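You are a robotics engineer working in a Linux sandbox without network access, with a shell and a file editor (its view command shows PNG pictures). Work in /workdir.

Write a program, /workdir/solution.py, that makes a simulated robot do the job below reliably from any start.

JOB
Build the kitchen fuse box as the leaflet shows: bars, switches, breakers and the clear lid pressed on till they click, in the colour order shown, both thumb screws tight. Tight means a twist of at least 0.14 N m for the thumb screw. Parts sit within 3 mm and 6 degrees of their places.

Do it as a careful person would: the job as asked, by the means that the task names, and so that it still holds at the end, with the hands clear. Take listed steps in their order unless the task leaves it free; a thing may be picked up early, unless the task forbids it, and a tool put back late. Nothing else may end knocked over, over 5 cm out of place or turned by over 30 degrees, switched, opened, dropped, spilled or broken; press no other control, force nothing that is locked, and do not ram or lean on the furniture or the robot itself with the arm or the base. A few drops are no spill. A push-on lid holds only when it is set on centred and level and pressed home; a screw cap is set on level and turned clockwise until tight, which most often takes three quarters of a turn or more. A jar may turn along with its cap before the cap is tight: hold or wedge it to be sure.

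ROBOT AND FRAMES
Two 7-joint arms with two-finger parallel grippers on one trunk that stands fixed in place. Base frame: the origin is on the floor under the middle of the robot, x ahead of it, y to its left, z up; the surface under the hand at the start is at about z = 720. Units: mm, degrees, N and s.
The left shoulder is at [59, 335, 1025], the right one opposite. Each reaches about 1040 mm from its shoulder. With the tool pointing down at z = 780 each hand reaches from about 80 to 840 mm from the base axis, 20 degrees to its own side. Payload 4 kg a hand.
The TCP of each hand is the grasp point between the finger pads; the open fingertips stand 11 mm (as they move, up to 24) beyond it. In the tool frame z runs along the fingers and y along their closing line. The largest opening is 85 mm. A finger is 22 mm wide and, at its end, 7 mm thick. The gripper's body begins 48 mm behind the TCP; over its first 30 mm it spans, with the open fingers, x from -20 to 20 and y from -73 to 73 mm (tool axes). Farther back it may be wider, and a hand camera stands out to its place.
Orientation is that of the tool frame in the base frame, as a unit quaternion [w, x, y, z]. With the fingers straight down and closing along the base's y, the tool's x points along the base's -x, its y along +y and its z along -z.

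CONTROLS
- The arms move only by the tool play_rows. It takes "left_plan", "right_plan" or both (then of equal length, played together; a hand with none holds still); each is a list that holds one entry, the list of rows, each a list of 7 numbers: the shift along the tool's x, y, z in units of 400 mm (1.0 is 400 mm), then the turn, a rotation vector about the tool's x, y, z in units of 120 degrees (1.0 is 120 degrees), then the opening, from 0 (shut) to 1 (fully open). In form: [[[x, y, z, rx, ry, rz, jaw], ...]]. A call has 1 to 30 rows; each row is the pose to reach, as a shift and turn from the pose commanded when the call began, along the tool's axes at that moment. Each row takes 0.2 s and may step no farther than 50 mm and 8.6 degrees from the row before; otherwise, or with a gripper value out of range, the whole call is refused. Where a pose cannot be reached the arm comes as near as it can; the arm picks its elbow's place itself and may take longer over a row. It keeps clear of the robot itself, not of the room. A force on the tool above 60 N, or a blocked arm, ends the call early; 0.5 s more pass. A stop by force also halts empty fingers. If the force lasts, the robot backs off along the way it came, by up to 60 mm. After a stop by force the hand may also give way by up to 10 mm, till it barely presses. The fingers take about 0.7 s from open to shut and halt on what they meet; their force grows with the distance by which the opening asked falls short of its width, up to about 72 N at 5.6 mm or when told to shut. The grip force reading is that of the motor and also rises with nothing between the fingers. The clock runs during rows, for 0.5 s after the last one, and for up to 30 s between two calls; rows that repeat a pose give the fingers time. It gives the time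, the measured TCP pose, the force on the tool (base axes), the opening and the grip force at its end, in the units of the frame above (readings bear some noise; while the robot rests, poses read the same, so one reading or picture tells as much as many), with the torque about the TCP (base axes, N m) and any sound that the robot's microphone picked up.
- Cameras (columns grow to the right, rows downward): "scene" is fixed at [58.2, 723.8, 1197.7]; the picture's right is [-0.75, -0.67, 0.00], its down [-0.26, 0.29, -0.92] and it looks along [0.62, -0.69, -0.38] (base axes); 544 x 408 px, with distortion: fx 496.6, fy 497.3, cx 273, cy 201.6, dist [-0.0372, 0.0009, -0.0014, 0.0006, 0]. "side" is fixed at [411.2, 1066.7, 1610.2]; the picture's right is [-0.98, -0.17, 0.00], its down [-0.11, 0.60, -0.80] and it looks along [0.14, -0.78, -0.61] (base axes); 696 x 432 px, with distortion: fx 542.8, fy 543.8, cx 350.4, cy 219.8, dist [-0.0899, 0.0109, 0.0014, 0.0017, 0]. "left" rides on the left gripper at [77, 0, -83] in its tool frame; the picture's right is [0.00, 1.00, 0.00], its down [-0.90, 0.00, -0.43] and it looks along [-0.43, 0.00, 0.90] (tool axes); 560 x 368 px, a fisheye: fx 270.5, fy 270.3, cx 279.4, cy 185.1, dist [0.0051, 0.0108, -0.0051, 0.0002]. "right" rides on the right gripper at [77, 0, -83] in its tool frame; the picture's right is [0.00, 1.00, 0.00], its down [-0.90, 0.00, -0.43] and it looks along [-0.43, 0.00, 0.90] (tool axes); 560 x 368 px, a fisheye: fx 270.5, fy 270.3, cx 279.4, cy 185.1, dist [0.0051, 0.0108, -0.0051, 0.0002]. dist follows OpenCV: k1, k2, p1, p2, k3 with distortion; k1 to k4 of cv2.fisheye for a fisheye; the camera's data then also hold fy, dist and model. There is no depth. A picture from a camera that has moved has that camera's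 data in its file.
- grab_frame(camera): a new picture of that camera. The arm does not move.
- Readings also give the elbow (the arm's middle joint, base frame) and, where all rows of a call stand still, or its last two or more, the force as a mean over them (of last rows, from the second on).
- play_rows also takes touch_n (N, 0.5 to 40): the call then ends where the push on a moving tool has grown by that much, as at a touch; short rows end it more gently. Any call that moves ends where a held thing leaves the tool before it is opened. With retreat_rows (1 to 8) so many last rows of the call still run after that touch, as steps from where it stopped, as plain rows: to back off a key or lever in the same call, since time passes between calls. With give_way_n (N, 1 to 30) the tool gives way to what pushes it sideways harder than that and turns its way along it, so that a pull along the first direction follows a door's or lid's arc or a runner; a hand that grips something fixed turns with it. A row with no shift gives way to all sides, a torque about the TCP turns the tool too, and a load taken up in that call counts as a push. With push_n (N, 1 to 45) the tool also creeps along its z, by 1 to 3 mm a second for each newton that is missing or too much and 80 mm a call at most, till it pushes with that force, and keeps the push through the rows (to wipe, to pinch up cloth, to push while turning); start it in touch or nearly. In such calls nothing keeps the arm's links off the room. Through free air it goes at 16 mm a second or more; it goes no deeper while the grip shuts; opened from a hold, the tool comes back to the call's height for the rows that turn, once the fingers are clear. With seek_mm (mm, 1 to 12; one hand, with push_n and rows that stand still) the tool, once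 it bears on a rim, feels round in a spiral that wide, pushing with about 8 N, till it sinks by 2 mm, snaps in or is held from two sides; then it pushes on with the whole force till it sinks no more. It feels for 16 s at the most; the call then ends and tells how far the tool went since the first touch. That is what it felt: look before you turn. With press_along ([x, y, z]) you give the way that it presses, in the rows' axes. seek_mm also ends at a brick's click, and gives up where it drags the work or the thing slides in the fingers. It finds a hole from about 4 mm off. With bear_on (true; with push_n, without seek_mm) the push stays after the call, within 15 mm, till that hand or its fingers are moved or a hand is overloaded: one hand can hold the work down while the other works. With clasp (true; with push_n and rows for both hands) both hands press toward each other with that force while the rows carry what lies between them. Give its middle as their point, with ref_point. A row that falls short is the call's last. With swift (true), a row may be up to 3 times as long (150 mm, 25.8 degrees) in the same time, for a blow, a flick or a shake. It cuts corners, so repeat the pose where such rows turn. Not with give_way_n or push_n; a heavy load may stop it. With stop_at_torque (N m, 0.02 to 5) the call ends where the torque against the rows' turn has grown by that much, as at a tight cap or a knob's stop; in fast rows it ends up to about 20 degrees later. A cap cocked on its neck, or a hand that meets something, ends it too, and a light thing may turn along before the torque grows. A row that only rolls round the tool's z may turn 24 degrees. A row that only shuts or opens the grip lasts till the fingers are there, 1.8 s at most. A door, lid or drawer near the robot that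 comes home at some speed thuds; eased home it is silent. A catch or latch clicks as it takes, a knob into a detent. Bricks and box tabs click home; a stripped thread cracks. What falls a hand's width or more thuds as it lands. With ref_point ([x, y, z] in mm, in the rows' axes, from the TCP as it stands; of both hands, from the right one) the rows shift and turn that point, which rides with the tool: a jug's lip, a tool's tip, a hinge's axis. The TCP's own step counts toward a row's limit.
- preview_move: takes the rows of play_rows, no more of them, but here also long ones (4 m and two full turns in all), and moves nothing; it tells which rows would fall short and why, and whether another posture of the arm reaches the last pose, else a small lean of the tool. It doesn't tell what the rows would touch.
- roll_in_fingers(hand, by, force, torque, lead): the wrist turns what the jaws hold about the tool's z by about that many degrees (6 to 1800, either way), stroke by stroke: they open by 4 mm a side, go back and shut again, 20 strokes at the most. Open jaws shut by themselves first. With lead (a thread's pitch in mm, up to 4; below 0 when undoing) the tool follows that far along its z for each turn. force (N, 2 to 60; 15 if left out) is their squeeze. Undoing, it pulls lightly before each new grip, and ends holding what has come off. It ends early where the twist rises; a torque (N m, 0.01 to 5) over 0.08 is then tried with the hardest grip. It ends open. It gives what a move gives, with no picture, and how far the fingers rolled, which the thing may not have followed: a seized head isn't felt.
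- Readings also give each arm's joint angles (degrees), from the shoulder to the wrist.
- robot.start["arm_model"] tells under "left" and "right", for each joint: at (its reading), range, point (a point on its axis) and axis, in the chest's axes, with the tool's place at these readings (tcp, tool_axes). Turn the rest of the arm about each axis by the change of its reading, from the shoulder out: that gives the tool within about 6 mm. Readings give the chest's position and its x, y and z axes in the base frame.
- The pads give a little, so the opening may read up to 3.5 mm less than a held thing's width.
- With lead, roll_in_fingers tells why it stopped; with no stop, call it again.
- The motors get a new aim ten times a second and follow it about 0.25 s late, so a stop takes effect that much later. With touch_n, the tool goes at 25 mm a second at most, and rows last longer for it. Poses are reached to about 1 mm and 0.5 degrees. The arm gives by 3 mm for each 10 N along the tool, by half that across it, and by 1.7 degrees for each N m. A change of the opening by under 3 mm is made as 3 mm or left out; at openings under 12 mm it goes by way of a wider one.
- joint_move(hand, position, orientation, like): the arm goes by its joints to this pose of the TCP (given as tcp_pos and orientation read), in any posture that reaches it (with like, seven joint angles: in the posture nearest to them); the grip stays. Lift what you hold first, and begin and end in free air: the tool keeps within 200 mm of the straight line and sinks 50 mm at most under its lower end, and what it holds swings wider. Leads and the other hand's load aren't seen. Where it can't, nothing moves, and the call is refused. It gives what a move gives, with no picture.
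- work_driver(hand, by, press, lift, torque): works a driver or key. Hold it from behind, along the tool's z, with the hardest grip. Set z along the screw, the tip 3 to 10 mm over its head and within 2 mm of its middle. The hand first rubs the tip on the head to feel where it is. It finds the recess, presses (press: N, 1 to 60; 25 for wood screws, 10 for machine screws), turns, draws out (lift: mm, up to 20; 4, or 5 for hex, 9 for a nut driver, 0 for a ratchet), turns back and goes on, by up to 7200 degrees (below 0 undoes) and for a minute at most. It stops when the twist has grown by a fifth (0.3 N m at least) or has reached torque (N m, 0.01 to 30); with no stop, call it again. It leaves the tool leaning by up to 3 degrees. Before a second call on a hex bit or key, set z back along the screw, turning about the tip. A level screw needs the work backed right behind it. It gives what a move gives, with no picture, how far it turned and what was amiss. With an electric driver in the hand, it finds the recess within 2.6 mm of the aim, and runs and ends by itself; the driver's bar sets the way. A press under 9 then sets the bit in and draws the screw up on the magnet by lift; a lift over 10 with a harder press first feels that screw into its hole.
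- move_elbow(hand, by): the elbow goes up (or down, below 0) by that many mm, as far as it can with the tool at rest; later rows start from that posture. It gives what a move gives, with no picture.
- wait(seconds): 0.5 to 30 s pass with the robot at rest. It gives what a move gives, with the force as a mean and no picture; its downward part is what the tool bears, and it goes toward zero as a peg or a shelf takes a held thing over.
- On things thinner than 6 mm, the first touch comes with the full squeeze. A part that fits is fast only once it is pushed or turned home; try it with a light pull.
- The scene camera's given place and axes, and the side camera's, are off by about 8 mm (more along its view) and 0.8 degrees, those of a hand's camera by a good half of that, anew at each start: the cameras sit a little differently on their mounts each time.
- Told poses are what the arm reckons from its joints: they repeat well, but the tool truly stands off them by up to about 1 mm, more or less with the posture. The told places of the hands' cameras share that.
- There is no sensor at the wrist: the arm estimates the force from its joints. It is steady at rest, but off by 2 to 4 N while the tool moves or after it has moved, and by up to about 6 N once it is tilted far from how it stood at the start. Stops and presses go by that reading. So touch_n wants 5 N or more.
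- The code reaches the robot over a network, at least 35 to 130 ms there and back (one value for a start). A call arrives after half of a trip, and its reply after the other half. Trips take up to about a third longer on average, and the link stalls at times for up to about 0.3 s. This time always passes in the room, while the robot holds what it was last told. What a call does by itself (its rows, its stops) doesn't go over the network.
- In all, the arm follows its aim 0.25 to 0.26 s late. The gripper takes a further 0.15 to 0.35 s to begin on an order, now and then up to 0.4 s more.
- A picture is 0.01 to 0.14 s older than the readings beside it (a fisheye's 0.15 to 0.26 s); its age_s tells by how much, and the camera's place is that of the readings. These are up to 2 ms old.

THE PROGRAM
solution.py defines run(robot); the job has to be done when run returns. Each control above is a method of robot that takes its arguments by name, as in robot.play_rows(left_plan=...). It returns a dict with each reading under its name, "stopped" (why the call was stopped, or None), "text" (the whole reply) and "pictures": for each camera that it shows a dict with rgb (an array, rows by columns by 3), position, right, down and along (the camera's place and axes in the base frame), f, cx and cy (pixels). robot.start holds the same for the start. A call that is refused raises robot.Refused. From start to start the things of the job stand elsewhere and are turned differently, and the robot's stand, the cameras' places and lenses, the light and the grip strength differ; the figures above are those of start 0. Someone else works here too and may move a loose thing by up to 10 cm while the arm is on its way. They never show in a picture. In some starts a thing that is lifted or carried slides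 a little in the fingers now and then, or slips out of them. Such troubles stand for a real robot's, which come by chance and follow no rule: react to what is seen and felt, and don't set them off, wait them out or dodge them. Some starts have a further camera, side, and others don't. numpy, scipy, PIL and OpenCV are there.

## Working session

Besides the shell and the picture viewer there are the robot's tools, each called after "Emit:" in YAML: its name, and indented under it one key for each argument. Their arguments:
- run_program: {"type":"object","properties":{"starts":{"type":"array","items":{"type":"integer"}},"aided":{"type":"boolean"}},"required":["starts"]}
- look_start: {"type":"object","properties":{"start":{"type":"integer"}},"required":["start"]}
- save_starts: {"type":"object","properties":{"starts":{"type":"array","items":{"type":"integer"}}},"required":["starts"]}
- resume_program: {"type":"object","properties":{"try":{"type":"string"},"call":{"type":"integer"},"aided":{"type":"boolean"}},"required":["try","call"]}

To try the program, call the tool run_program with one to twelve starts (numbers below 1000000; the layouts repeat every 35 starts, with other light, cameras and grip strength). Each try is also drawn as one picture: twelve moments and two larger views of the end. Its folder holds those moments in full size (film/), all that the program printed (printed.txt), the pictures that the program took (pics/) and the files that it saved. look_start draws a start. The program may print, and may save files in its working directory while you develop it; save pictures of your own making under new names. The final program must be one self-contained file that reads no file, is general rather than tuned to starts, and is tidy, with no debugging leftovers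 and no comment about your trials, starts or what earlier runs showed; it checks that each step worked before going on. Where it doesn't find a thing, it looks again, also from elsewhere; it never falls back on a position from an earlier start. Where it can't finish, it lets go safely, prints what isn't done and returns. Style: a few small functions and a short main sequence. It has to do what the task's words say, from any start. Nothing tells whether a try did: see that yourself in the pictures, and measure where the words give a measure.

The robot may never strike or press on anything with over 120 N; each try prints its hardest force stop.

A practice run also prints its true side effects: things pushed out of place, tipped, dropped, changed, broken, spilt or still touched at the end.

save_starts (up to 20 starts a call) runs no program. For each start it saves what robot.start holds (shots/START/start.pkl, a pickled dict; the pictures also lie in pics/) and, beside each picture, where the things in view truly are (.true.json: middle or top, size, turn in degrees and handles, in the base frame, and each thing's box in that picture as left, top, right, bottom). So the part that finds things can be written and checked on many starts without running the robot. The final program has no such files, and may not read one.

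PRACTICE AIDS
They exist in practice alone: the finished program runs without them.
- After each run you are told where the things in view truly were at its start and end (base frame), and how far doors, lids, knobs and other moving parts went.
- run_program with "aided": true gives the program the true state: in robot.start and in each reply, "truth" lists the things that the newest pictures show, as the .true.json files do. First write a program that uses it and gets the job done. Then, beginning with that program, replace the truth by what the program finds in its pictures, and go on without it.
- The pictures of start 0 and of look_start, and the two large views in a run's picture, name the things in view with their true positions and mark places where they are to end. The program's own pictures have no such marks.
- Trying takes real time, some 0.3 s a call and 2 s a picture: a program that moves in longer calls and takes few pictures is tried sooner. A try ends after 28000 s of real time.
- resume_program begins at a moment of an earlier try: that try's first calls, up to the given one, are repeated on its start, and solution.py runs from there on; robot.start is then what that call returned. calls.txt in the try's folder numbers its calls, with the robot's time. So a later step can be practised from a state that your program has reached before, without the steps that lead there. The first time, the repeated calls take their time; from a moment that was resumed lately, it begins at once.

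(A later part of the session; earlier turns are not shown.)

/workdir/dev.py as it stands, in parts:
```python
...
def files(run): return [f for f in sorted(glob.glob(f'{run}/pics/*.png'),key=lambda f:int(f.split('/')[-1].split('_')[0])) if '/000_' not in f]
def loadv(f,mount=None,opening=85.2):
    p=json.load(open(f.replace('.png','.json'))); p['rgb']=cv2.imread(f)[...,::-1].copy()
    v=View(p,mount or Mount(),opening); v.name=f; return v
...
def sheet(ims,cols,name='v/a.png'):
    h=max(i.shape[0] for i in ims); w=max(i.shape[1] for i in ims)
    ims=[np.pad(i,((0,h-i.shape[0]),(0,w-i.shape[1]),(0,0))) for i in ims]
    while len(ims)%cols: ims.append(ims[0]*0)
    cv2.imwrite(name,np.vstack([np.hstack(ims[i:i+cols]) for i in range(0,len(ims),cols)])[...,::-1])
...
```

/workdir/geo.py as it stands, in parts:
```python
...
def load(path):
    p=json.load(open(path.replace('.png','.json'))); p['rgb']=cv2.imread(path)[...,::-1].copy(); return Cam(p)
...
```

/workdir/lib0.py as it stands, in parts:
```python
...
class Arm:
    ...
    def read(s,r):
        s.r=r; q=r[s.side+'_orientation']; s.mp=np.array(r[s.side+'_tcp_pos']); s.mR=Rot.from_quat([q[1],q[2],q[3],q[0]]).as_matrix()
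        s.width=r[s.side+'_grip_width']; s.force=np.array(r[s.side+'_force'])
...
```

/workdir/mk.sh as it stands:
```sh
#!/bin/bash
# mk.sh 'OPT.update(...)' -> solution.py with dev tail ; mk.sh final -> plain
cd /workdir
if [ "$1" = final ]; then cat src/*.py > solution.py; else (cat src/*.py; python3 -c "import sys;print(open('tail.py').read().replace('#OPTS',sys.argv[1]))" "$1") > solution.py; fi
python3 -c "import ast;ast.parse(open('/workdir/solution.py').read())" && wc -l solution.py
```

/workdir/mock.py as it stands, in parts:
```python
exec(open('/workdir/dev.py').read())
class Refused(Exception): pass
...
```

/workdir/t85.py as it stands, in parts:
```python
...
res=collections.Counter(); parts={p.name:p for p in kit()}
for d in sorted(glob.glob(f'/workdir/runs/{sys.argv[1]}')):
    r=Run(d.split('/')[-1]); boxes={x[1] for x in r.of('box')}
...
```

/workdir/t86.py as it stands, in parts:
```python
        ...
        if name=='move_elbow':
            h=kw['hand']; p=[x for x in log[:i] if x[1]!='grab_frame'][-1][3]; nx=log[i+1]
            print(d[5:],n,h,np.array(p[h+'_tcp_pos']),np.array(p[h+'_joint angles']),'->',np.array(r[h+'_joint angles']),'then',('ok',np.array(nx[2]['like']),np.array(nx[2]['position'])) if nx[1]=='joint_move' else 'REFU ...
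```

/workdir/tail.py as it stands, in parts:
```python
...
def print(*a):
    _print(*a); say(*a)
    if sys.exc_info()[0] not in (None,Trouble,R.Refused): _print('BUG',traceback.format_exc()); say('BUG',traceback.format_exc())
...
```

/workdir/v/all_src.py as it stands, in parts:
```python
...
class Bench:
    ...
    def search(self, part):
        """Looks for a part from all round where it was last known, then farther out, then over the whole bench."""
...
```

```bash
cd /workdir && cp -r src src_ctx15 && ./mk.sh final && cp solution.py solution_final.py && sed -n 1,32p solution.py && grep -n -i -E "open\(|pickle|truth|debug|TODO|start [0-9]|trial|print\(" solution.py; python3 -m pyflakes solution.py 2>/dev/null | head; md5sum solution.py
```

```text
1805 solution.py
"""Builds the kitchen fuse box from its kit, finding every part with the two hand cameras."""
import collections
import functools
import itertools

import cv2
import numpy as np
from scipy.linalg import block_diag
from scipy.spatial.transform import Rotation

# ---------------------------------------------------------------- poses (4 x 4, mm and degrees)

X, Y, Z = np.eye(3)
SAME, BOTH = np.eye(4), (1, -1)
CORNERS = np.array(list(itertools.product(BOTH, repeat=3)))


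def turn(axis, degrees):
    """Pose that turns about an axis through the origin."""
    return twist(np.r_[0, 0, 0, np.asarray(axis, float) * degrees])


def shift(*xyz):
    pose = np.eye(4)
    pose[:3, 3] = np.ravel(xyz)
    return pose


def twist(steps):
    """Poses from shifts and rotation vectors, six numbers each."""
    steps = np.asarray(steps, float)
    poses = np.broadcast_to(np.eye(4), steps.shape[:-1] + (4, 4)).copy()
526:        print(f'Trouble: {trouble}')
1805:    print('Not done: ' + ', '.join(part.name for part in bench.loose()) if bench.loose() else 'The fuse box is built.')
87ce4ba93ee76933452b153f4712c121  solution.py
```

Emit:
run_program:
  starts: [228,229,230,231,232,233,234,235,236,237,238,239]

```text
start 228: the program ran to its end; ended at 2192 s after 1129 calls; force stops 0; side effects: none; picture: runs/038_start228/film.png
truly, at the start (base frame, mm): cable grommet middle [506.0, 182.0, 725.0], turned 85.0 degrees; cable grommet middle [540.0, -4.0, 746.0], turned -90.0 degrees; cable grommet middle [540.0, -68.0, 746.0], turned -90.0 degrees; busbar middle [592.0, -20.0, 743.0], turned -90.0 degrees; fuse box cover middle [707.0, 243.0, 749.0], turned -90.0 degrees; blue neutral bar middle [570.0, -294.0, 739.0], turned 62.0 degrees; green earth bar middle [681.0, -470.0, 727.0], turned -2.0 degrees; main switch middle [755.0, -225.0, 770.0], turned -90.0 degrees; earth leakage switch middle [653.0, -350.0, 770.0], turned -90.0 degrees; purple breaker middle [755.0, -415.0, 770.0], turned -90.0 degrees; blue breaker middle [653.0, -215.0, 770.0], turned -90.0 degrees; black breaker middle [755.0, -325.0, 770.0], turned -90.0 degrees; black breaker middle [653.0, -285.0, 770.0], turned -90.0 degrees; orange breaker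 middle [653.0, -415.0, 770.0], turned -90.0 degrees; green breaker middle [755.0, -280.0, 770.0], turned -90.0 degrees; blank module middle [529.0, -434.0, 741.0], turned -159.0 degrees
truly, at the end (base frame, mm): cable grommet middle [790.0, -95.0, 757.0], turned 90.0 degrees; cable grommet middle [791.0, -40.0, 757.0], turned -90.0 degrees; cable grommet middle [791.0, 15.0, 757.0], turned -90.0 degrees; busbar middle [664.0, -12.0, 746.0], turned -90.0 degrees; fuse box cover middle [707.0, -40.0, 789.0], turned -90.0 degrees; blue neutral bar middle [763.0, 2.0, 749.0], turned 90.0 degrees; main switch middle [707.0, -123.0, 776.0], turned -90.0 degrees; earth leakage switch middle [707.0, -86.0, 776.0], turned -90.0 degrees; purple breaker middle [707.0, -58.0, 776.0], turned -90.0 degrees; blue breaker middle [707.0, -40.0, 776.0], turned -90.0 degrees; black breaker middle [707.0, -3.0, 776.0], turned -90.0 degrees; black breaker middle [707.0, -21.0, 776.0], turned -90.0 degrees; orange breaker middle [708.0, 15.0, 776.0], turned -91.0 degrees; green breaker middle [708.0, 34.0, 776.0], turned -90.0 degrees; blank module middle [708.0, 52.0, 771.0], turned 90.0 degrees; thumb screw middle [772.0, 65.0, 792.0], turned -176.0 degrees
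The fuse box is built.

start 229: the program ran to its end; ended at 2056 s after 1118 calls; force stops 0; side effects: none; picture: runs/038_start229/film.png
truly, at the start (base frame, mm): cable grommet middle [509.0, 289.0, 731.0], turned 89.0 degrees; cable grommet middle [591.0, 157.0, 746.0], turned -109.0 degrees; cable grommet middle [494.0, 66.0, 725.0], turned -92.0 degrees; busbar middle [592.0, 30.0, 743.0], turned -90.0 degrees; fuse box cover middle [707.0, 293.0, 749.0], turned -90.0 degrees; blue neutral bar middle [534.0, -219.0, 739.0], turned -46.0 degrees; green earth bar middle [528.0, -306.0, 739.0], turned 14.0 degrees; main switch middle [755.0, -175.0, 770.0], turned -90.0 degrees; earth leakage switch middle [653.0, -300.0, 770.0], turned -90.0 degrees; purple breaker middle [755.0, -365.0, 770.0], turned -90.0 degrees; blue breaker middle [653.0, -165.0, 770.0], turned -90.0 degrees; black breaker middle [755.0, -275.0, 770.0], turned -90.0 degrees; black breaker middle [653.0, -235.0, 770.0], turned -90.0 degrees; orange breaker middle [653.0, -365.0, 770.0], turned -90.0 degrees; green breaker middle [755.0, -230.0, 770.0], turned -90.0 degrees; blank module middle [755.0, -320.0, 765.0], turned -90.0 degrees
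truly, at the end (base frame, mm): cable grommet middle [791.0, -45.0, 757.0], turned -90.0 degrees; cable grommet middle [791.0, 11.0, 757.0], turned -90.0 degrees; cable grommet middle [791.0, 65.0, 757.0], turned 90.0 degrees; busbar middle [665.0, 38.0, 746.0], turned -90.0 degrees; fuse box cover middle [708.0, 10.0, 789.0], turned -90.0 degrees; blue neutral bar middle [764.0, 52.0, 749.0], turned 90.0 degrees; green earth bar middle [763.0, -32.0, 749.0], turned 90.0 degrees; main switch middle [707.0, -72.0, 776.0], turned -90.0 degrees; earth leakage switch middle [707.0, -36.0, 776.0], turned -90.0 degrees; purple breaker middle [707.0, -8.0, 776.0], turned -90.0 degrees; blue breaker middle [707.0, 10.0, 776.0], turned -90.0 degrees; black breaker middle [708.0, 47.0, 776.0], turned -90.0 degrees; black breaker middle [708.0, 29.0, 776.0], turned -90.0 degrees; orange breaker middle [708.0, 66.0, 776.0], turned -90.0 degrees; green breaker middle [708.0, 84.0, 776.0], turned -90.0 degrees; blank module middle [708.0, 102.0, 771.0], turned -90.0 degrees
The fuse box is built.

start 230: the program ran to its end; ended at 2330 s after 1246 calls; force stops 0; side effects: none; picture: runs/038_start230/film.png
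truly, at the start (base frame, mm): cable grommet middle [503.0, 146.0, 725.0], turned -103.0 degrees; cable grommet middle [540.0, 46.0, 746.0], turned -90.0 degrees; cable grommet middle [525.0, -57.0, 746.0], turned 110.0 degrees; busbar middle [592.0, 30.0, 743.0], turned -90.0 degrees; fuse box cover middle [707.0, 293.0, 749.0], turned -90.0 degrees; blue neutral bar middle [547.0, -192.0, 739.0], turned 107.0 degrees; green earth bar middle [523.0, -373.0, 739.0], turned -130.0 degrees; main switch middle [755.0, -175.0, 770.0], turned -90.0 degrees; earth leakage switch middle [541.0, -293.0, 750.0], turned -164.0 degrees; purple breaker middle [755.0, -365.0, 770.0], turned -90.0 degrees; blue breaker middle [653.0, -165.0, 770.0], turned -90.0 degrees; black breaker middle [755.0, -275.0, 770.0], turned -90.0 degrees; black breaker middle [653.0, -235.0, 770.0], turned -90.0 degrees; orange breaker middle [653.0, -365.0, 770.0], turned -90.0 degrees; green breaker middle [755.0, -230.0, 770.0], turned -90.0 degrees; blank module middle [707.0, -322.0, 741.0], turned 72.0 degrees
truly, at the end (base frame, mm): cable grommet middle [791.0, 65.0, 757.0], turned 90.0 degrees; cable grommet middle [791.0, 10.0, 757.0], turned -90.0 degrees; cable grommet middle [791.0, -45.0, 757.0], turned 90.0 degrees; busbar middle [665.0, 38.0, 746.0], turned -90.0 degrees; fuse box cover middle [707.0, 10.0, 789.0], turned -90.0 degrees; blue neutral bar middle [764.0, 52.0, 749.0], turned 90.0 degrees; green earth bar middle [763.0, -32.0, 749.0], turned 90.0 degrees; main switch middle [707.0, -73.0, 776.0], turned -90.0 degrees; earth leakage switch middle [707.0, -36.0, 776.0], turned -90.0 degrees; purple breaker middle [708.0, -8.0, 776.0], turned -90.0 degrees; blue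 breaker middle [708.0, 10.0, 776.0], turned -90.0 degrees; black breaker middle [708.0, 47.0, 776.0], turned -90.0 degrees; black breaker middle [708.0, 29.0, 776.0], turned -90.0 degrees; orange breaker middle [708.0, 65.0, 776.0], turned -90.0 degrees; green breaker middle [708.0, 84.0, 776.0], turned -90.0 degrees; blank module middle [708.0, 102.0, 771.0], turned 90.0 degrees
Trouble: the earth leakage switch has slipped out of the fingers
Trouble: the hand has no room with the black breaker
Trouble: the hand has no room with the thumb screw
Trouble: the hand has no room with the thumb screw
Trouble: the hand has no room with the thumb screw
The fuse box is built.

start 231: the program ran to its end; ended at 2304 s after 1232 calls; force stops 0; side effects: none; picture: runs/038_start231/film.png
truly, at the start (base frame, mm): cable grommet middle [498.0, -13.0, 725.0], turned 94.0 degrees; cable grommet middle [503.0, 285.0, 725.0], turned -72.0 degrees; cable grommet middle [556.0, 153.0, 746.0], turned -92.0 degrees; busbar middle [592.0, 80.0, 743.0], turned -90.0 degrees; fuse box cover middle [707.0, 343.0, 749.0], turned -90.0 degrees; blue neutral bar middle [528.0, -188.0, 739.0], turned 177.0 degrees; green earth bar middle [547.0, -298.0, 739.0], turned 153.0 degrees; main switch middle [755.0, -125.0, 770.0], turned -90.0 degrees; earth leakage switch middle [653.0, -250.0, 770.0], turned -90.0 degrees; purple breaker middle [755.0, -315.0, 770.0], turned -90.0 degrees; blue breaker middle [653.0, -115.0, 770.0], turned -90.0 degrees; black breaker middle [755.0, -225.0, 770.0], turned -90.0 degrees; black breaker middle [653.0, -185.0, 770.0], turned -90.0 degrees; orange breaker middle [653.0, -315.0, 770.0], turned -90.0 degrees; green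 breaker middle [755.0, -180.0, 770.0], turned -90.0 degrees; blank module middle [755.0, -270.0, 765.0], turned -90.0 degrees
truly, at the end (base frame, mm): cable grommet middle [790.0, 5.0, 757.0], turned -90.0 degrees; cable grommet middle [791.0, 115.0, 757.0], turned 90.0 degrees; cable grommet middle [791.0, 60.0, 757.0], turned -90.0 degrees; busbar middle [664.0, 88.0, 746.0], turned -91.0 degrees; fuse box cover middle [707.0, 60.0, 789.0], turned -90.0 degrees; blue neutral bar middle [763.0, 102.0, 749.0], turned 89.0 degrees; green earth bar middle [763.0, 18.0, 749.0], turned 90.0 degrees; main switch middle [707.0, -23.0, 776.0], turned -90.0 degrees; earth leakage switch middle [707.0, 14.0, 776.0], turned -90.0 degrees; purple breaker middle [707.0, 42.0, 776.0], turned -90.0 degrees; blue breaker middle [707.0, 60.0, 776.0], turned -90.0 degrees; black breaker middle [707.0, 97.0, 776.0], turned -90.0 degrees; black breaker middle [707.0, 78.0, 776.0], turned -90.0 degrees; orange breaker middle [708.0, 115.0, 776.0], turned -90.0 degrees; green breaker middle [708.0, 134.0, 776.0], turned -90.0 degrees; blank module middle [708.0, 152.0, 771.0], turned -90.0 degrees
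Trouble: the cover is not free for the fingers
The fuse box is built.

start 232: the program ran to its end; ended at 2061 s after 1147 calls; force stops 0; side effects: none; picture: runs/038_start232/film.png
truly, at the start (base frame, mm): cable grommet middle [535.0, 386.0, 746.0], turned -72.0 degrees; cable grommet middle [572.0, 145.0, 746.0], turned 178.0 degrees; cable grommet middle [540.0, -18.0, 746.0], turned -90.0 degrees; busbar middle [592.0, 30.0, 743.0], turned -90.0 degrees; fuse box cover middle [786.0, 357.0, 747.0], turned -171.0 degrees; blue neutral bar middle [565.0, -185.0, 739.0], turned -33.0 degrees; green earth bar middle [666.0, -284.0, 739.0], turned -162.0 degrees; main switch middle [755.0, -175.0, 770.0], turned -90.0 degrees; earth leakage switch middle [524.0, -383.0, 750.0], turned -142.0 degrees; purple breaker middle [755.0, -365.0, 770.0], turned -90.0 degrees; blue breaker middle [653.0, -165.0, 770.0], turned -90.0 degrees; black breaker middle [755.0, -275.0, 770.0], turned -90.0 degrees; black breaker middle [653.0, -235.0, 770.0], turned -90.0 degrees; orange breaker middle [653.0, -365.0, 770.0], turned -90.0 degrees; green breaker middle [755.0, -230.0, 770.0], turned -90.0 degrees; blank module middle [698.0, -418.0, 738.0], turned -90.0 degrees
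truly, at the end (base frame, mm): cable grommet middle [790.0, 11.0, 757.0], turned 90.0 degrees; cable grommet middle [790.0, 66.0, 757.0], turned -90.0 degrees; cable grommet middle [790.0, -44.0, 757.0], turned -90.0 degrees; busbar middle [663.0, 39.0, 746.0], turned -90.0 degrees; fuse box cover middle [706.0, 11.0, 789.0], turned -90.0 degrees; blue neutral bar middle [763.0, 53.0, 749.0], turned 90.0 degrees; green earth bar middle [763.0, -31.0, 749.0], turned 90.0 degrees; main switch middle [707.0, -72.0, 776.0], turned -90.0 degrees; earth leakage switch middle [707.0, -35.0, 776.0], turned -90.0 degrees; purple breaker middle [707.0, -8.0, 776.0], turned -90.0 degrees; blue breaker middle [707.0, 11.0, 776.0], turned -90.0 degrees; black breaker middle [707.0, 48.0, 776.0], turned -90.0 degrees; black breaker middle [707.0, 29.0, 776.0], turned -90.0 degrees; orange breaker middle [707.0, 66.0, 776.0], turned -90.0 degrees; green breaker middle [707.0, 84.0, 776.0], turned -90.0 degrees; blank module middle [707.0, 103.0, 771.0], turned 90.0 degrees
Trouble: the clear lid does not click
The fuse box is built.

start 233: the program ran to its end; ended at 3693 s after 1942 calls; force stops 0; side effects: none; picture: runs/038_start233/film.png
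truly, at the start (base frame, mm): cable grommet middle [538.0, 59.0, 746.0], turned -104.0 degrees; cable grommet middle [540.0, -54.0, 746.0], turned -90.0 degrees; cable grommet middle [551.0, -278.0, 746.0], turned -38.0 degrees; busbar middle [592.0, -70.0, 743.0], turned -90.0 degrees; fuse box cover middle [707.0, 193.0, 749.0], turned -90.0 degrees; blue neutral bar middle [545.0, -360.0, 739.0], turned -14.0 degrees; green earth bar middle [548.0, -468.0, 739.0], turned 51.0 degrees; main switch middle [755.0, -275.0, 770.0], turned -90.0 degrees; earth leakage switch middle [653.0, -400.0, 770.0], turned -90.0 degrees; purple breaker middle [755.0, -465.0, 770.0], turned -90.0 degrees; blue breaker middle [653.0, -265.0, 770.0], turned -90.0 degrees; black breaker middle [755.0, -375.0, 770.0], turned -90.0 degrees; black breaker middle [653.0, -335.0, 770.0], turned -90.0 degrees; orange breaker middle [653.0, -465.0, 770.0], turned -90.0 degrees; green breaker middle [755.0, -330.0, 770.0], turned -90.0 degrees; blank module middle [820.0, -370.0, 754.0], turned -180.0 degrees
truly, at the end (base frame, mm): cable grommet middle [791.0, -145.0, 757.0], turned 90.0 degrees; cable grommet middle [791.0, -90.0, 757.0], turned -90.0 degrees; cable grommet middle [791.0, -35.0, 757.0], turned -90.0 degrees; busbar middle [665.0, -62.0, 746.0], turned -90.0 degrees; fuse box cover middle [708.0, -89.0, 789.0], turned -90.0 degrees; blue neutral bar middle [764.0, -48.0, 749.0], turned 90.0 degrees; green earth bar middle [763.0, -132.0, 749.0], turned 90.0 degrees; main switch middle [707.0, -172.0, 776.0], turned -90.0 degrees; earth leakage switch middle [707.0, -136.0, 776.0], turned -90.0 degrees; purple breaker middle [708.0, -108.0, 776.0], turned -90.0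 degrees; blue breaker middle [708.0, -90.0, 776.0], turned -90.0 degrees; black breaker middle [708.0, -53.0, 776.0], turned -90.0 degrees; black breaker middle [708.0, -71.0, 776.0], turned -90.0 degrees; orange breaker middle [708.0, -34.0, 776.0], turned -90.0 degrees; green breaker middle [708.0, -16.0, 776.0], turned -90.0 degrees; blank module middle [708.0, 2.0, 771.0], turned -90.0 degrees
Trouble: the grommet is not where it was
Trouble: the grommet is not to be found
Trouble: the grommet is not where it was
Trouble: the grommet is not where it was
Trouble: the grommet is not where it was
Trouble: the grommet is not to be found
Trouble: the grommet is not where it was
Trouble: the thumb screw has slipped out of the fingers
The fuse box is built.

start 234: the program ran to its end; ended at 1715 s after 943 calls; force stops 0; side effects: none; picture: runs/038_start234/film.png
truly, at the start (base frame, mm): cable grommet middle [540.0, 110.0, 746.0], turned -90.0 degrees; cable grommet middle [559.0, 157.0, 746.0], turned -48.0 degrees; cable grommet middle [540.0, -18.0, 746.0], turned -90.0 degrees; busbar middle [592.0, 30.0, 743.0], turned -90.0 degrees; fuse box cover middle [707.0, 293.0, 749.0], turned -90.0 degrees; blue neutral bar middle [526.0, -186.0, 739.0], turned -142.0 degrees; green earth bar middle [529.0, -341.0, 739.0], turned 71.0 degrees; main switch middle [755.0, -175.0, 770.0], turned -90.0 degrees; earth leakage switch middle [653.0, -300.0, 770.0], turned -90.0 degrees; purple breaker middle [755.0, -365.0, 770.0], turned -90.0 degrees; blue breaker middle [653.0, -165.0, 770.0], turned -90.0 degrees; black breaker middle [755.0, -275.0, 770.0], turned -90.0 degrees; black breaker middle [653.0, -235.0, 770.0], turned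 -90.0 degrees; orange breaker middle [653.0, -365.0, 770.0], turned -90.0 degrees; green breaker middle [755.0, -230.0, 770.0], turned -90.0 degrees; blank module middle [799.0, -317.0, 741.0], turned -13.0 degrees
truly, at the end (base frame, mm): cable grommet middle [790.0, 65.0, 757.0], turned -90.0 degrees; cable grommet middle [790.0, -45.0, 757.0], turned -90.0 degrees; cable grommet middle [791.0, 10.0, 757.0], turned -90.0 degrees; busbar middle [664.0, 38.0, 746.0], turned -90.0 degrees; fuse box cover middle [707.0, 10.0, 789.0], turned -90.0 degrees; blue neutral bar middle [763.0, 52.0, 749.0], turned 90.0 degrees; green earth bar middle [763.0, -32.0, 749.0], turned 90.0 degrees; main switch middle [707.0, -73.0, 776.0], turned -90.0 degrees; earth leakage switch middle [707.0, -36.0, 776.0], turned -89.0 degrees; purple breaker middle [707.0, -8.0, 776.0], turned -90.0 degrees; blue breaker middle [707.0, 10.0, 776.0], turned -90.0 degrees; black breaker middle [707.0, 47.0, 776.0], turned -90.0 degrees; black breaker middle [707.0, 28.0, 776.0], turned -90.0 degrees; orange breaker middle [707.0, 65.0, 776.0], turned -90.0 degrees; green breaker middle [707.0, 84.0, 776.0], turned -90.0 degrees; blank module middle [707.0, 102.0, 771.0], turned 90.0 degrees
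The fuse box is built.

start 235: the program ran to its end; ended at 2100 s after 1105 calls; force stops 0; side effects: none; picture: runs/038_start235/film.png
truly, at the start (base frame, mm): cable grommet middle [525.0, 21.0, 746.0], turned 160.0 degrees; cable grommet middle [590.0, 145.0, 746.0], turned -73.0 degrees; cable grommet middle [508.0, -204.0, 725.0], turned 90.0 degrees; busbar middle [592.0, 30.0, 743.0], turned -90.0 degrees; fuse box cover middle [707.0, 293.0, 749.0], turned -90.0 degrees; blue neutral bar middle [557.0, -215.0, 746.0], turned -90.0 degrees; green earth bar middle [566.0, -377.0, 739.0], turned -158.0 degrees; main switch middle [755.0, -175.0, 770.0], turned -90.0 degrees; earth leakage switch middle [653.0, -300.0, 770.0], turned -90.0 degrees; purple breaker middle [755.0, -365.0, 770.0], turned -90.0 degrees; blue breaker middle [653.0, -165.0, 770.0], turned -90.0 degrees; black breaker middle [755.0, -275.0, 770.0], turned -90.0 degrees; black breaker middle [653.0, -235.0, 770.0], turned -90.0 degrees; orange breaker middle [653.0, -365.0, 770.0], turned -90.0 degrees; green breaker middle [755.0, -230.0, 770.0], turned -90.0 degrees; blank module middle [830.0, -321.0, 737.0], turned 0.0 degrees
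truly, at the end (base frame, mm): cable grommet middle [791.0, 66.0, 757.0], turned 90.0 degrees; cable grommet middle [791.0, 10.0, 757.0], turned -90.0 degrees; cable grommet middle [791.0, -45.0, 757.0], turned -90.0 degrees; busbar middle [665.0, 38.0, 746.0], turned -90.0 degrees; fuse box cover middle [707.0, 11.0, 789.0], turned -90.0 degrees; blue neutral bar middle [763.0, 52.0, 749.0], turned -90.0 degrees; green earth bar middle [763.0, -32.0, 749.0], turned 90.0 degrees; main switch middle [707.0, -72.0, 776.0], turned -90.0 degrees; earth leakage switch middle [707.0, -35.0, 776.0], turned -90.0 degrees; purple breaker middle [707.0, -8.0, 776.0], turned -90.0 degrees; blue breaker middle [707.0, 11.0, 776.0], turned -90.0 degrees; black breaker middle [707.0, 47.0, 776.0], turned -90.0 degrees; black breaker middle [707.0, 29.0, 776.0], turned -90.0 degrees; orange breaker middle [707.0, 66.0, 776.0], turned -90.0 degrees; green breaker middle [708.0, 84.0, 776.0], turned -90.0 degrees; blank module middle [708.0, 103.0, 771.0], turned 90.0 degrees
Trouble: the green bar has slipped out of the fingers
Trouble: the blue breaker has slipped out of the fingers
Trouble: the blank module has slipped out of the fingers
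Trouble: the thumb screw has slipped out of the fingers
The fuse box is built.

start 236: the program ran to its end; ended at 2808 s after 1553 calls; force stops 0; side effects: none; picture: runs/038_start236/film.png
truly, at the start (base frame, mm): cable grommet middle [508.0, 45.0, 725.0], turned -90.0 degrees; cable grommet middle [488.0, 174.0, 725.0], turned -115.0 degrees; cable grommet middle [584.0, 113.0, 746.0], turned -7.0 degrees; busbar middle [592.0, -20.0, 743.0], turned -90.0 degrees; fuse box cover middle [740.0, 298.0, 748.0], turned -179.0 degrees; blue neutral bar middle [615.0, -253.0, 739.0], turned -173.0 degrees; green earth bar middle [519.0, -419.0, 738.0], turned 113.0 degrees; main switch middle [755.0, -225.0, 770.0], turned -90.0 degrees; earth leakage switch middle [626.0, -357.0, 750.0], turned 77.0 degrees; purple breaker middle [755.0, -415.0, 770.0], turned -90.0 degrees; blue breaker middle [653.0, -215.0, 770.0], turned -90.0 degrees; black breaker middle [755.0, -325.0, 770.0], turned -90.0 degrees; black breaker middle [653.0, -285.0, 770.0], turned -90.0 degrees; orange breaker middle [653.0, -415.0, 770.0], turned -90.0 degrees; green breaker middle [755.0, -280.0, 770.0], turned -90.0 degrees; blank module middle [755.0, -370.0, 765.0], turned -90.0 degrees
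truly, at the end (base frame, mm): cable grommet middle [791.0, -95.0, 757.0], turned 90.0 degrees; cable grommet middle [791.0, -40.0, 757.0], turned 90.0 degrees; cable grommet middle [792.0, 14.0, 757.0], turned 89.0 degrees; busbar middle [664.0, -12.0, 746.0], turned -90.0 degrees; fuse box cover middle [708.0, -40.0, 789.0], turned -90.0 degrees; blue neutral bar middle [764.0, 2.0, 749.0], turned 90.0 degrees; green earth bar middle [763.0, -82.0, 749.0], turned 89.0 degrees; main switch middle [707.0, -123.0, 776.0], turned -90.0 degrees; earth leakage switch middle [707.0, -86.0, 776.0], turned -90.0 degrees; purple breaker middle [708.0, -58.0, 776.0], turned -90.0 degrees; blue breaker middle [708.0, -40.0, 776.0], turned -90.0 degrees; black breaker middle [708.0, -3.0, 776.0], turned -90.0 degrees; black breaker middle [708.0, -22.0, 776.0], turned -90.0 degrees; orange breaker middle [708.0, 15.0, 776.0], turned -90.0 degrees; green breaker middle [708.0, 34.0, 776.0], turned -90.0 degrees; blank module middle [708.0, 52.0, 771.0], turned -91.0 degrees
Trouble: the main switch does not go in
Trouble: something is in the way of the main switch
Trouble: something is in the way of the main switch
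Trouble: something is in the way of the main switch
Trouble: the main switch had to be let go where it was
Trouble: the main switch does not go in
Trouble: the main switch does not click
Trouble: the main switch does not click
Trouble: the hand has no room with the blank module
The fuse box is built.

start 237: the program ran to its end; ended at 2048 s after 1120 calls; force stops 0; side effects: none; picture: runs/038_start237/film.png
truly, at the start (base frame, mm): cable grommet middle [508.0, -17.0, 725.0], turned 90.0 degrees; cable grommet middle [550.0, 105.0, 746.0], turned -136.0 degrees; cable grommet middle [556.0, 46.0, 746.0], turned -86.0 degrees; busbar middle [592.0, -20.0, 743.0], turned -90.0 degrees; fuse box cover middle [707.0, 243.0, 749.0], turned -90.0 degrees; blue neutral bar middle [519.0, -247.0, 738.0], turned 158.0 degrees; green earth bar middle [557.0, -365.0, 746.0], turned -90.0 degrees; main switch middle [755.0, -225.0, 770.0], turned -90.0 degrees; earth leakage switch middle [653.0, -350.0, 770.0], turned -90.0 degrees; purple breaker middle [755.0, -415.0, 770.0], turned -90.0 degrees; blue breaker middle [653.0, -215.0, 770.0], turned -90.0 degrees; black breaker middle [755.0, -325.0, 770.0], turned -90.0 degrees; black breaker middle [653.0, -285.0, 770.0], turned -90.0 degrees; orange breaker middle [653.0, -415.0, 770.0], turned -90.0 degrees; green breaker middle [755.0, -280.0, 770.0], turned -90.0 degrees; blank module middle [833.0, -357.0, 736.0], turned -2.0 degrees
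truly, at the end (base frame, mm): cable grommet middle [790.0, -95.0, 757.0], turned -90.0 degrees; cable grommet middle [791.0, -40.0, 757.0], turned 90.0 degrees; cable grommet middle [791.0, 15.0, 757.0], turned -90.0 degrees; busbar middle [664.0, -12.0, 746.0], turned -90.0 degrees; fuse box cover middle [707.0, -40.0, 789.0], turned -90.0 degrees; blue neutral bar middle [763.0, 2.0, 749.0], turned 90.0 degrees; green earth bar middle [763.0, -82.0, 749.0], turned -90.0 degrees; main switch middle [707.0, -123.0, 776.0], turned -90.0 degrees; earth leakage switch middle [707.0, -86.0, 776.0], turned -90.0 degrees; purple breaker middle [707.0, -58.0, 776.0], turned -90.0 degrees; blue breaker middle [707.0, -40.0, 776.0], turned -90.0 degrees; black breaker middle [707.0, -3.0, 776.0], turned -91.0 degrees; black breaker middle [707.0, -21.0, 776.0], turned -90.0 degrees; orange breaker middle [708.0, 15.0, 776.0], turned -91.0 degrees; green breaker middle [708.0, 34.0, 776.0], turned -91.0 degrees; blank module middle [708.0, 52.0, 771.0], turned 89.0 degrees
The fuse box is built.

start 238: the program ran to its end; ended at 1643 s after 913 calls; force stops 0; side effects: none; picture: runs/038_start238/film.png
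truly, at the start (base frame, mm): cable grommet middle [540.0, 110.0, 746.0], turned -90.0 degrees; cable grommet middle [576.0, 152.0, 746.0], turned 23.0 degrees; cable grommet middle [529.0, 15.0, 746.0], turned -10.0 degrees; busbar middle [592.0, 30.0, 743.0], turned -90.0 degrees; fuse box cover middle [741.0, 302.0, 749.0], turned -80.0 degrees; blue neutral bar middle [565.0, -253.0, 739.0], turned -125.0 degrees; green earth bar middle [564.0, -354.0, 739.0], turned -150.0 degrees; main switch middle [755.0, -175.0, 770.0], turned -90.0 degrees; earth leakage switch middle [653.0, -300.0, 770.0], turned -90.0 degrees; purple breaker middle [755.0, -365.0, 770.0], turned -90.0 degrees; blue breaker middle [653.0, -165.0, 770.0], turned -90.0 degrees; black breaker middle [755.0, -275.0, 770.0], turned -90.0 degrees; black breaker middle [653.0, -235.0, 770.0], turned -90.0 degrees; orange breaker middle [653.0, -365.0, 770.0], turned -90.0 degrees; green breaker middle [755.0, -230.0, 770.0], turned -90.0 degrees; blank module middle [755.0, -320.0, 765.0], turned -90.0 degrees
truly, at the end (base frame, mm): cable grommet middle [791.0, 10.0, 757.0], turned -90.0 degrees; cable grommet middle [791.0, -45.0, 757.0], turned -90.0 degrees; cable grommet middle [791.0, 65.0, 757.0], turned -90.0 degrees; busbar middle [665.0, 38.0, 746.0], turned -90.0 degrees; fuse box cover middle [707.0, 11.0, 789.0], turned -90.0 degrees; blue neutral bar middle [763.0, 52.0, 749.0], turned -90.0 degrees; green earth bar middle [763.0, -32.0, 749.0], turned -90.0 degrees; main switch middle [707.0, -73.0, 776.0], turned -90.0 degrees; earth leakage switch middle [707.0, -36.0, 776.0], turned -90.0 degrees; purple breaker middle [707.0, -8.0, 776.0], turned -90.0 degrees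; blue breaker middle [707.0, 10.0, 776.0], turned -90.0 degrees; black breaker middle [707.0, 47.0, 776.0], turned -90.0 degrees; black breaker middle [707.0, 29.0, 776.0], turned -90.0 degrees; orange breaker middle [707.0, 65.0, 776.0], turned -90.0 degrees; green breaker middle [707.0, 84.0, 776.0], turned -90.0 degrees; blank module middle [707.0, 102.0, 771.0], turned -90.0 degrees
The fuse box is built.

start 239: the program ran to its end; ended at 2390 s after 1311 calls; force stops 0; side effects: none; picture: runs/038_start239/film.png
truly, at the start (base frame, mm): cable grommet middle [487.0, 102.0, 725.0], turned 116.0 degrees; cable grommet middle [569.0, 149.0, 746.0], turned -111.0 degrees; cable grommet middle [494.0, -19.0, 725.0], turned 112.0 degrees; busbar middle [592.0, 30.0, 743.0], turned -90.0 degrees; fuse box cover middle [707.0, 293.0, 749.0], turned -90.0 degrees; blue neutral bar middle [557.0, -215.0, 746.0], turned -90.0 degrees; green earth bar middle [518.0, -294.0, 738.0], turned 16.0 degrees; main switch middle [755.0, -175.0, 770.0], turned -90.0 degrees; earth leakage switch middle [559.0, -405.0, 750.0], turned -106.0 degrees; purple breaker middle [755.0, -365.0, 770.0], turned -90.0 degrees; blue breaker middle [653.0, -165.0, 770.0], turned -90.0 degrees; black breaker middle [755.0, -275.0, 770.0], turned -90.0 degrees; black breaker middle [653.0, -235.0, 770.0], turned -90.0 degrees; orange breaker middle [653.0, -365.0, 770.0], turned -90.0 degrees; green breaker middle [755.0, -230.0, 770.0], turned -90.0 degrees; blank module middle [755.0, -320.0, 765.0], turned -90.0 degrees
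truly, at the end (base frame, mm): cable grommet middle [791.0, 10.0, 757.0], turned -90.0 degrees; cable grommet middle [791.0, 65.0, 757.0], turned -90.0 degrees; cable grommet middle [791.0, -45.0, 757.0], turned -90.0 degrees; busbar middle [665.0, 37.0, 746.0], turned -90.0 degrees; fuse box cover middle [708.0, 10.0, 789.0], turned -90.0 degrees; blue neutral bar middle [764.0, 52.0, 749.0], turned -90.0 degrees; green earth bar middle [764.0, -32.0, 749.0], turned 90.0 degrees; main switch middle [708.0, -73.0, 776.0], turned -90.0 degrees; earth leakage switch middle [708.0, -36.0, 776.0], turned -90.0 degrees; purple breaker middle [708.0, -9.0, 776.0], turned -90.0 degrees; blue breaker middle [708.0, 10.0, 776.0], turned -90.0 degrees; black breaker middle [708.0, 47.0, 776.0], turned -91.0 degrees; black breaker middle [708.0, 28.0, 776.0], turned -90.0 degrees; orange breaker middle [708.0, 65.0, 776.0], turned -90.0 degrees; green breaker middle [708.0, 83.0, 776.0], turned -90.0 degrees; blank module middle [708.0, 102.0, 771.0], turned -90.0 degrees
Trouble: the green bar has slipped out of the fingers
Trouble: the main switch does not go in
Trouble: something is in the way of the main switch
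Trouble: something is in the way of the main switch
Trouble: something is in the way of the main switch
Trouble: the main switch had to be let go where it was
The fuse box is built.
```

```bash
cd /workdir
ls runs/038_start228 runs/038_start228/film; python3 -c "
from PIL import Image; print(Image.open('runs/038_start228/film.png').size)"; tail -4 runs/038_start228/calls.txt | cut -c1-250; grep -c . runs/038_start228/calls.txt; grep -m2 -i "torque" runs/038_start228/calls.txt | cut -c1-300
```

```text
runs/038_start228:
calls.txt
film
film.png
pics
printed.txt
solution.py

runs/038_start228/film:
00_0s.png
01_61s.png
02_121s.png
03_181s.png
04_326s.png
05_509s.png
06_785s.png
07_1020s.png
08_1279s.png
09_1503s.png
10_1847s.png
11_2192s.png
(1280, 1000)
1126 2184.6 s play_rows
1127 2185.5 s play_rows
1128 2189.8 s play_rows
1129 2191.7 s play_rows
1129
```

View /workdir/runs/038_start236/film.png

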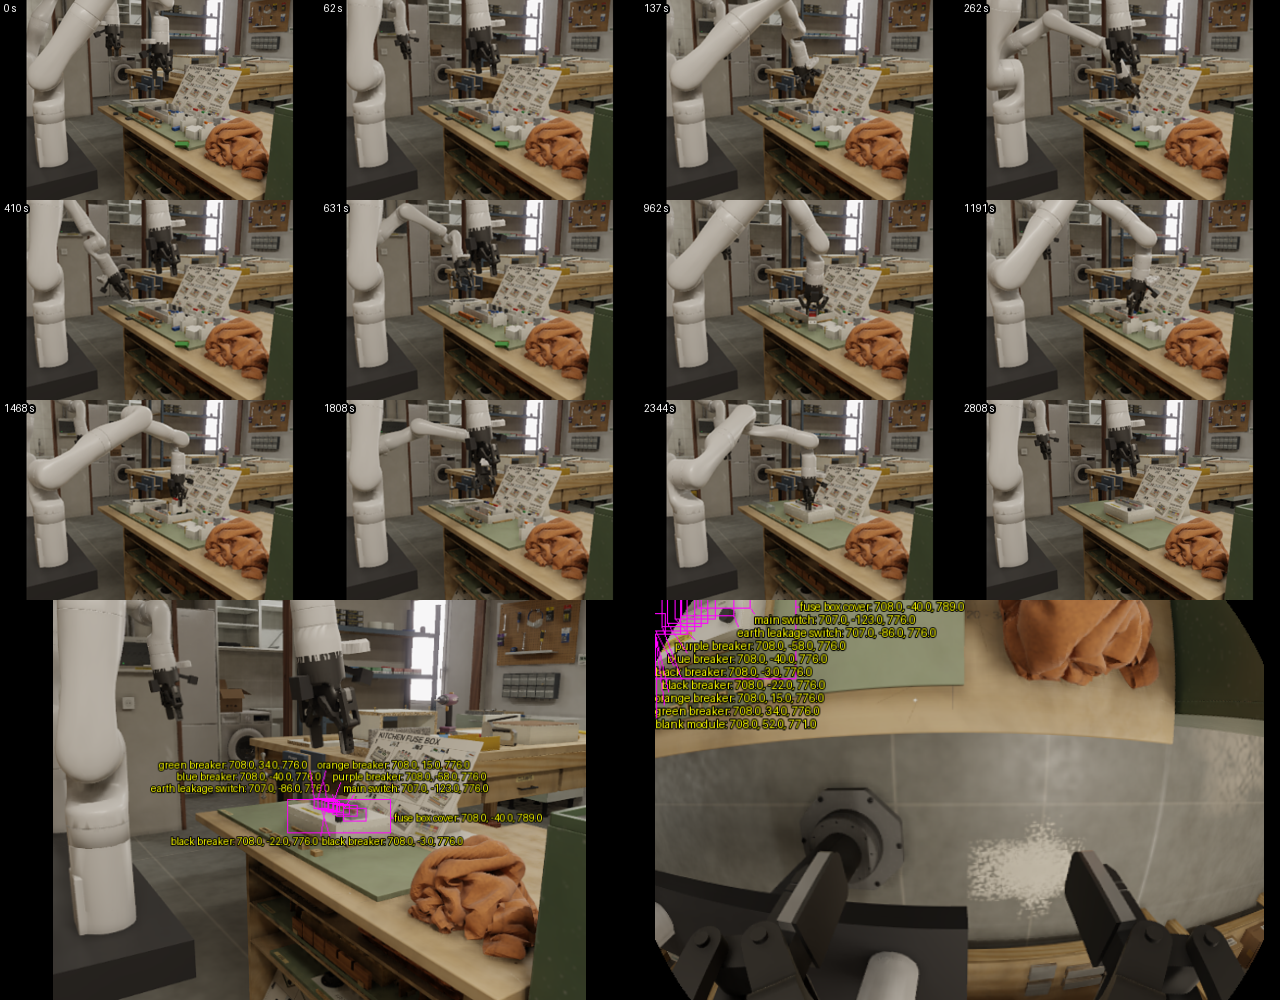

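```bash
cd /workdir && cat > t87.py <<'E'
# zoomed last scene frames of final-file runs
import sys,glob,json,cv2,numpy as np
ims=[]
for d in sorted(glob.glob(f'runs/{sys.argv[1]}')):
    c=json.load(open(d+'/pics/000_scene.json')); im=cv2.imread(sorted(glob.glob(d+'/film/*.png'))[-1]); L=int(d.split('start')[1])%35
    y0=110 if L in(1,13) else 60 if L in(6,9,16,21) else -40 if L in(2,3,7,12,18,26,27) else -90 if L in(5,23,31) else 10
    p=np.array([c[k] for k in('right','down','along')])@(np.array([707,y0,790])-c['position']); s=im.shape[1]/544
    u,v=(p[:2]/p[2]*c['f']+(c['cx'],c['cy']))*s; k=400/(330/p[2]*c['f']*s)
    o=cv2.warpAffine(im,np.array([[k,0,200-k*u],[0,k,120-k*v]]),(400,240),flags=cv2.INTER_CUBIC); cv2.putText(o,d[-3:],(4,18),0,.6,(0,255,255),2); ims.append(o)
cv2.imwrite('v/a.png',np.vstack([np.hstack(ims[i:i+4]) for i in range(0,len(ims),4)]))
E
python3 t87.py '038_*'
```

```text
(no output)
```

View /workdir/v/a.png

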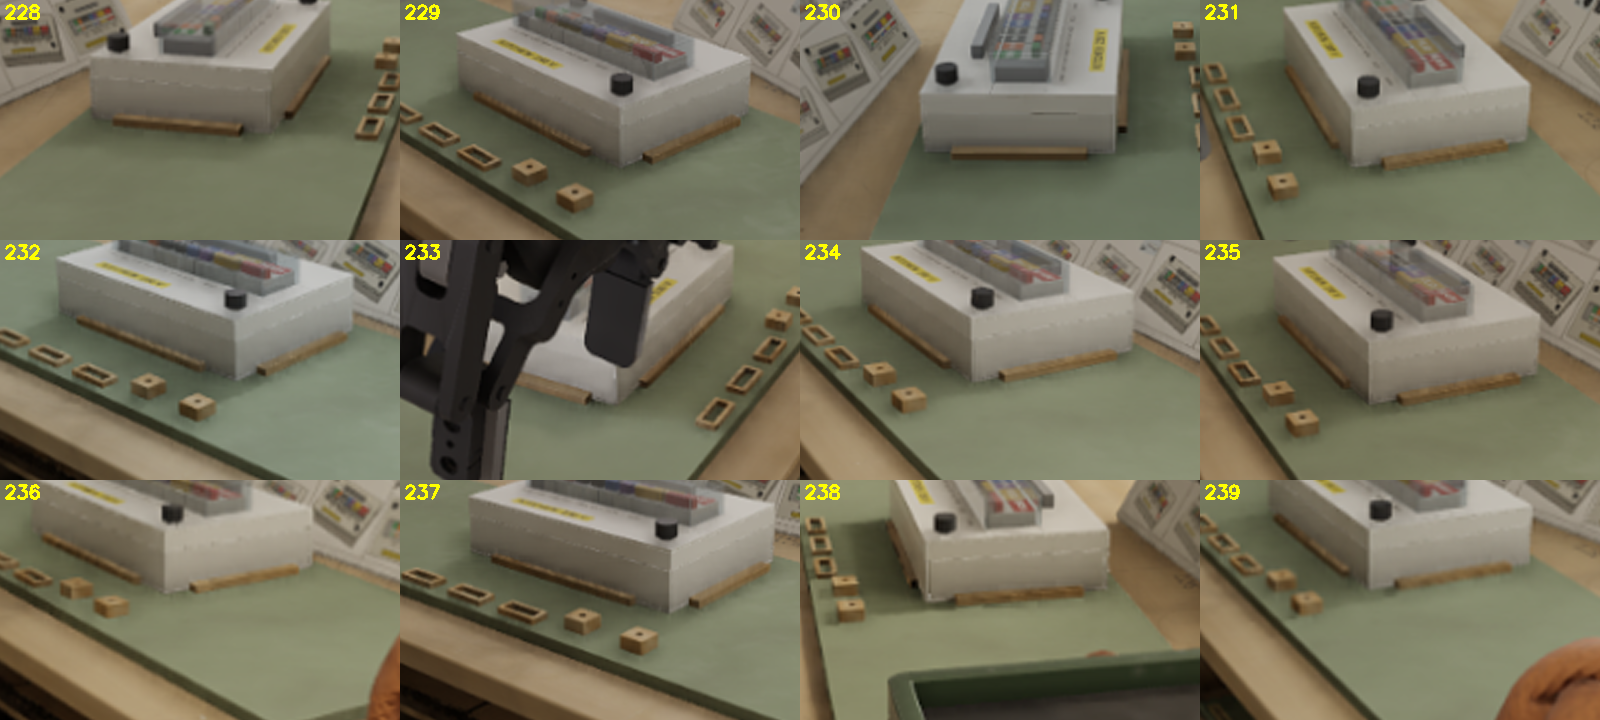

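```bash
cd /workdir && cat > t88.py <<'E'
import sys
exec(open('/workdir/dev.py').read())
ims=[]
for d,lo,hi in (('038_start236',800,1200),('038_start239',700,1300)):
    calls=[l.split() for l in open(f'runs/{d}/calls.txt')]; grabs=[(int(c[0]),float(c[1])) for c in calls if c[3]=='grab_frame']
    fs=files(f'runs/{d}')[-len(grabs):]; out=[]
    for (n,t),f in zip(grabs,fs):
        v=loadv(f); px=v.rgb[150:330,200:360]; red=((px[...,0]>2.2*px[...,1])&(px[...,0]>2.2*px[...,2])&(px[...,0]>70)).sum()
        if red>400 and t>400: out.append((n,t,f,v))
    print(d,[(n,round(t),v.tool[:3,3].round().astype(int).tolist()) for n,t,f,v in out[:9]])
    for n,t,f,v in out[:6]:
        im=cv2.resize(v.rgb.astype(np.uint8)[60:,110:450],(272,246)); cv2.putText(im,f'{d[-3:]} {n}',(4,18),0,.6,(255,255,0),2); ims.append(im)
sheet(ims,6,'v/b.png')
E
OMP_NUM_THREADS=1 timeout 200 python3 t88.py
```

```text
038_start236 [(213, 412, [493, 46, 793]), (449, 842, [748, -225, 846]), (457, 853, [701, -119, 865]), (461, 859, [701, -119, 836]), (531, 942, [572, -267, 830]), (537, 949, [670, -284, 881]), (543, 957, [577, -265, 888]), (591, 1022, [668, -280, 930]), (607, 1075, [599, -236, 851])]
038_start239 [(248, 471, [468, -8, 803]), (254, 495, [478, -24, 789]), (455, 844, [653, 81, 803]), (469, 865, [741, -174, 845]), (477, 876, [694, -68, 866]), (481, 882, [697, -69, 840]), (551, 972, [587, -301, 833]), (557, 979, [564, -200, 880]), (563, 989, [595, -301, 887])]
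```

View /workdir/v/b.png

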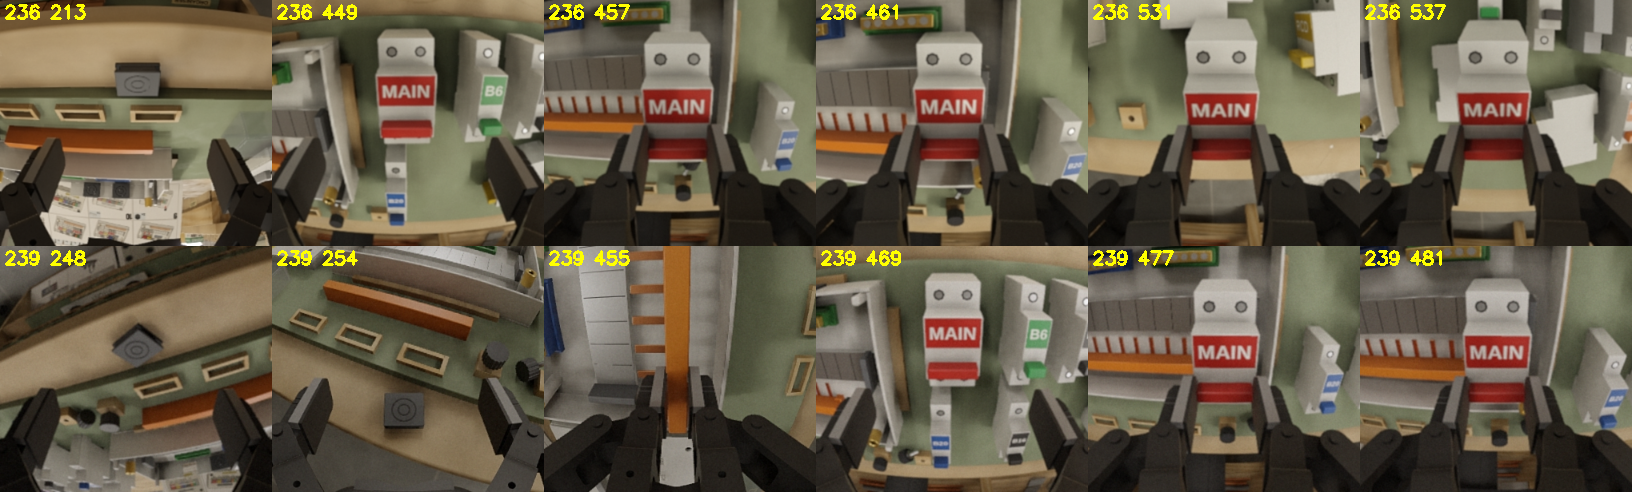

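```bash
cd /workdir && cat > t89.py <<'E'
import glob,re,collections,sys
res=collections.defaultdict(list)
for f in sorted(glob.glob('runs/03[0-9]_*/dev.txt')+glob.glob('runs/02[89]_*/dev.txt')):
    cur=None
    for l in open(f):
        m=re.search(r'HOP (main switch|earth leakage switch|\w+ breaker|blank module) .* (left|right) w(\d+) lean (\d+)>(\d+)',l)
        if 'HOP' in l: cur=[('main' if 'main' in m[1] else 'rcd' if 'earth' in m[1] else 'one',m[3],m[5]),[],None] if m else None
        elif cur and 'touch6' in l: cur[1].append(float(re.search(r'touch6 \[(.*?)\]',l)[1].split()[2]))
        elif cur and 'in at' in l: cur[2]=re.search(r'\[([^\[]*?)\] release',l)[1].split()[:3]
        elif cur and ('FITTED' in l or 'does not' in l): res[cur[0]].append((f[5:8]+f[14:17],len(cur[1]),cur[2],'ok' if 'FITTED' in l else 'FAIL')); cur=None
for k,v in sorted(res.items()):
    print(k,len(v),'taps>3:',sum(x[1]>3 for x in v),'fail',[(x[0],x[1]) for x in v if x[3]=='FAIL'])
print([(x[0],x[1],x[2]) for k,v in res.items() if k[1]=='36' for x in v if x[1]>3][:14])
E
python3 t89.py | cut -c1-900
```

```text
Traceback (most recent call last):
  File "/workdir/t89.py", line 9, in <module>
    elif cur and 'in at' in l: cur[2]=re.search(r'\[([^\[]*?)\] release',l)[1].split()[:3]
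                                      ~~~~~~~~~~~~~~~~~~~~~~~~~~~~~~~~~~~~~^^^
TypeError: 'NoneType' object is not subscriptable
```

```bash
cd /workdir && sed -i "s/'in at' in l/'  in at [' in l/" t89.py && python3 t89.py | cut -c1-900
```

```text
('main', '36', '0') 66 taps>3: 0 fail []
('main', '36', '15') 17 taps>3: 0 fail []
('one', '18', '15') 4 taps>3: 4 fail [('031157', 33), ('031157', 33), ('031157', 33), ('031157', 33)]
('one', '45', '0') 97 taps>3: 0 fail []
('one', '45', '15') 308 taps>3: 7 fail [('029157', 30), ('029159', 0), ('029159', 0), ('029159', 0), ('029159', 0), ('029159', 0), ('029159', 0), ('029159', 0), ('029159', 0), ('029159', 0), ('029159', 0), ('032159', 13), ('032159', 4), ('032159', 3), ('032159', 0), ('032159', 2), ('032159', 3), ('032159', 4), ('033185', 31)]
('one', '45', '30') 160 taps>3: 1 fail [('029144', 33)]
('one', '45', '45') 31 taps>3: 0 fail [('034195', 0)]
('one', '45', '60') 1 taps>3: 0 fail []
('rcd', '45', '0') 41 taps>3: 0 fail []
('rcd', '45', '15') 23 taps>3: 0 fail []
('rcd', '45', '30') 18 taps>3: 0 fail []
('rcd', '45', '45') 1 taps>3: 0 fail []
[]
```

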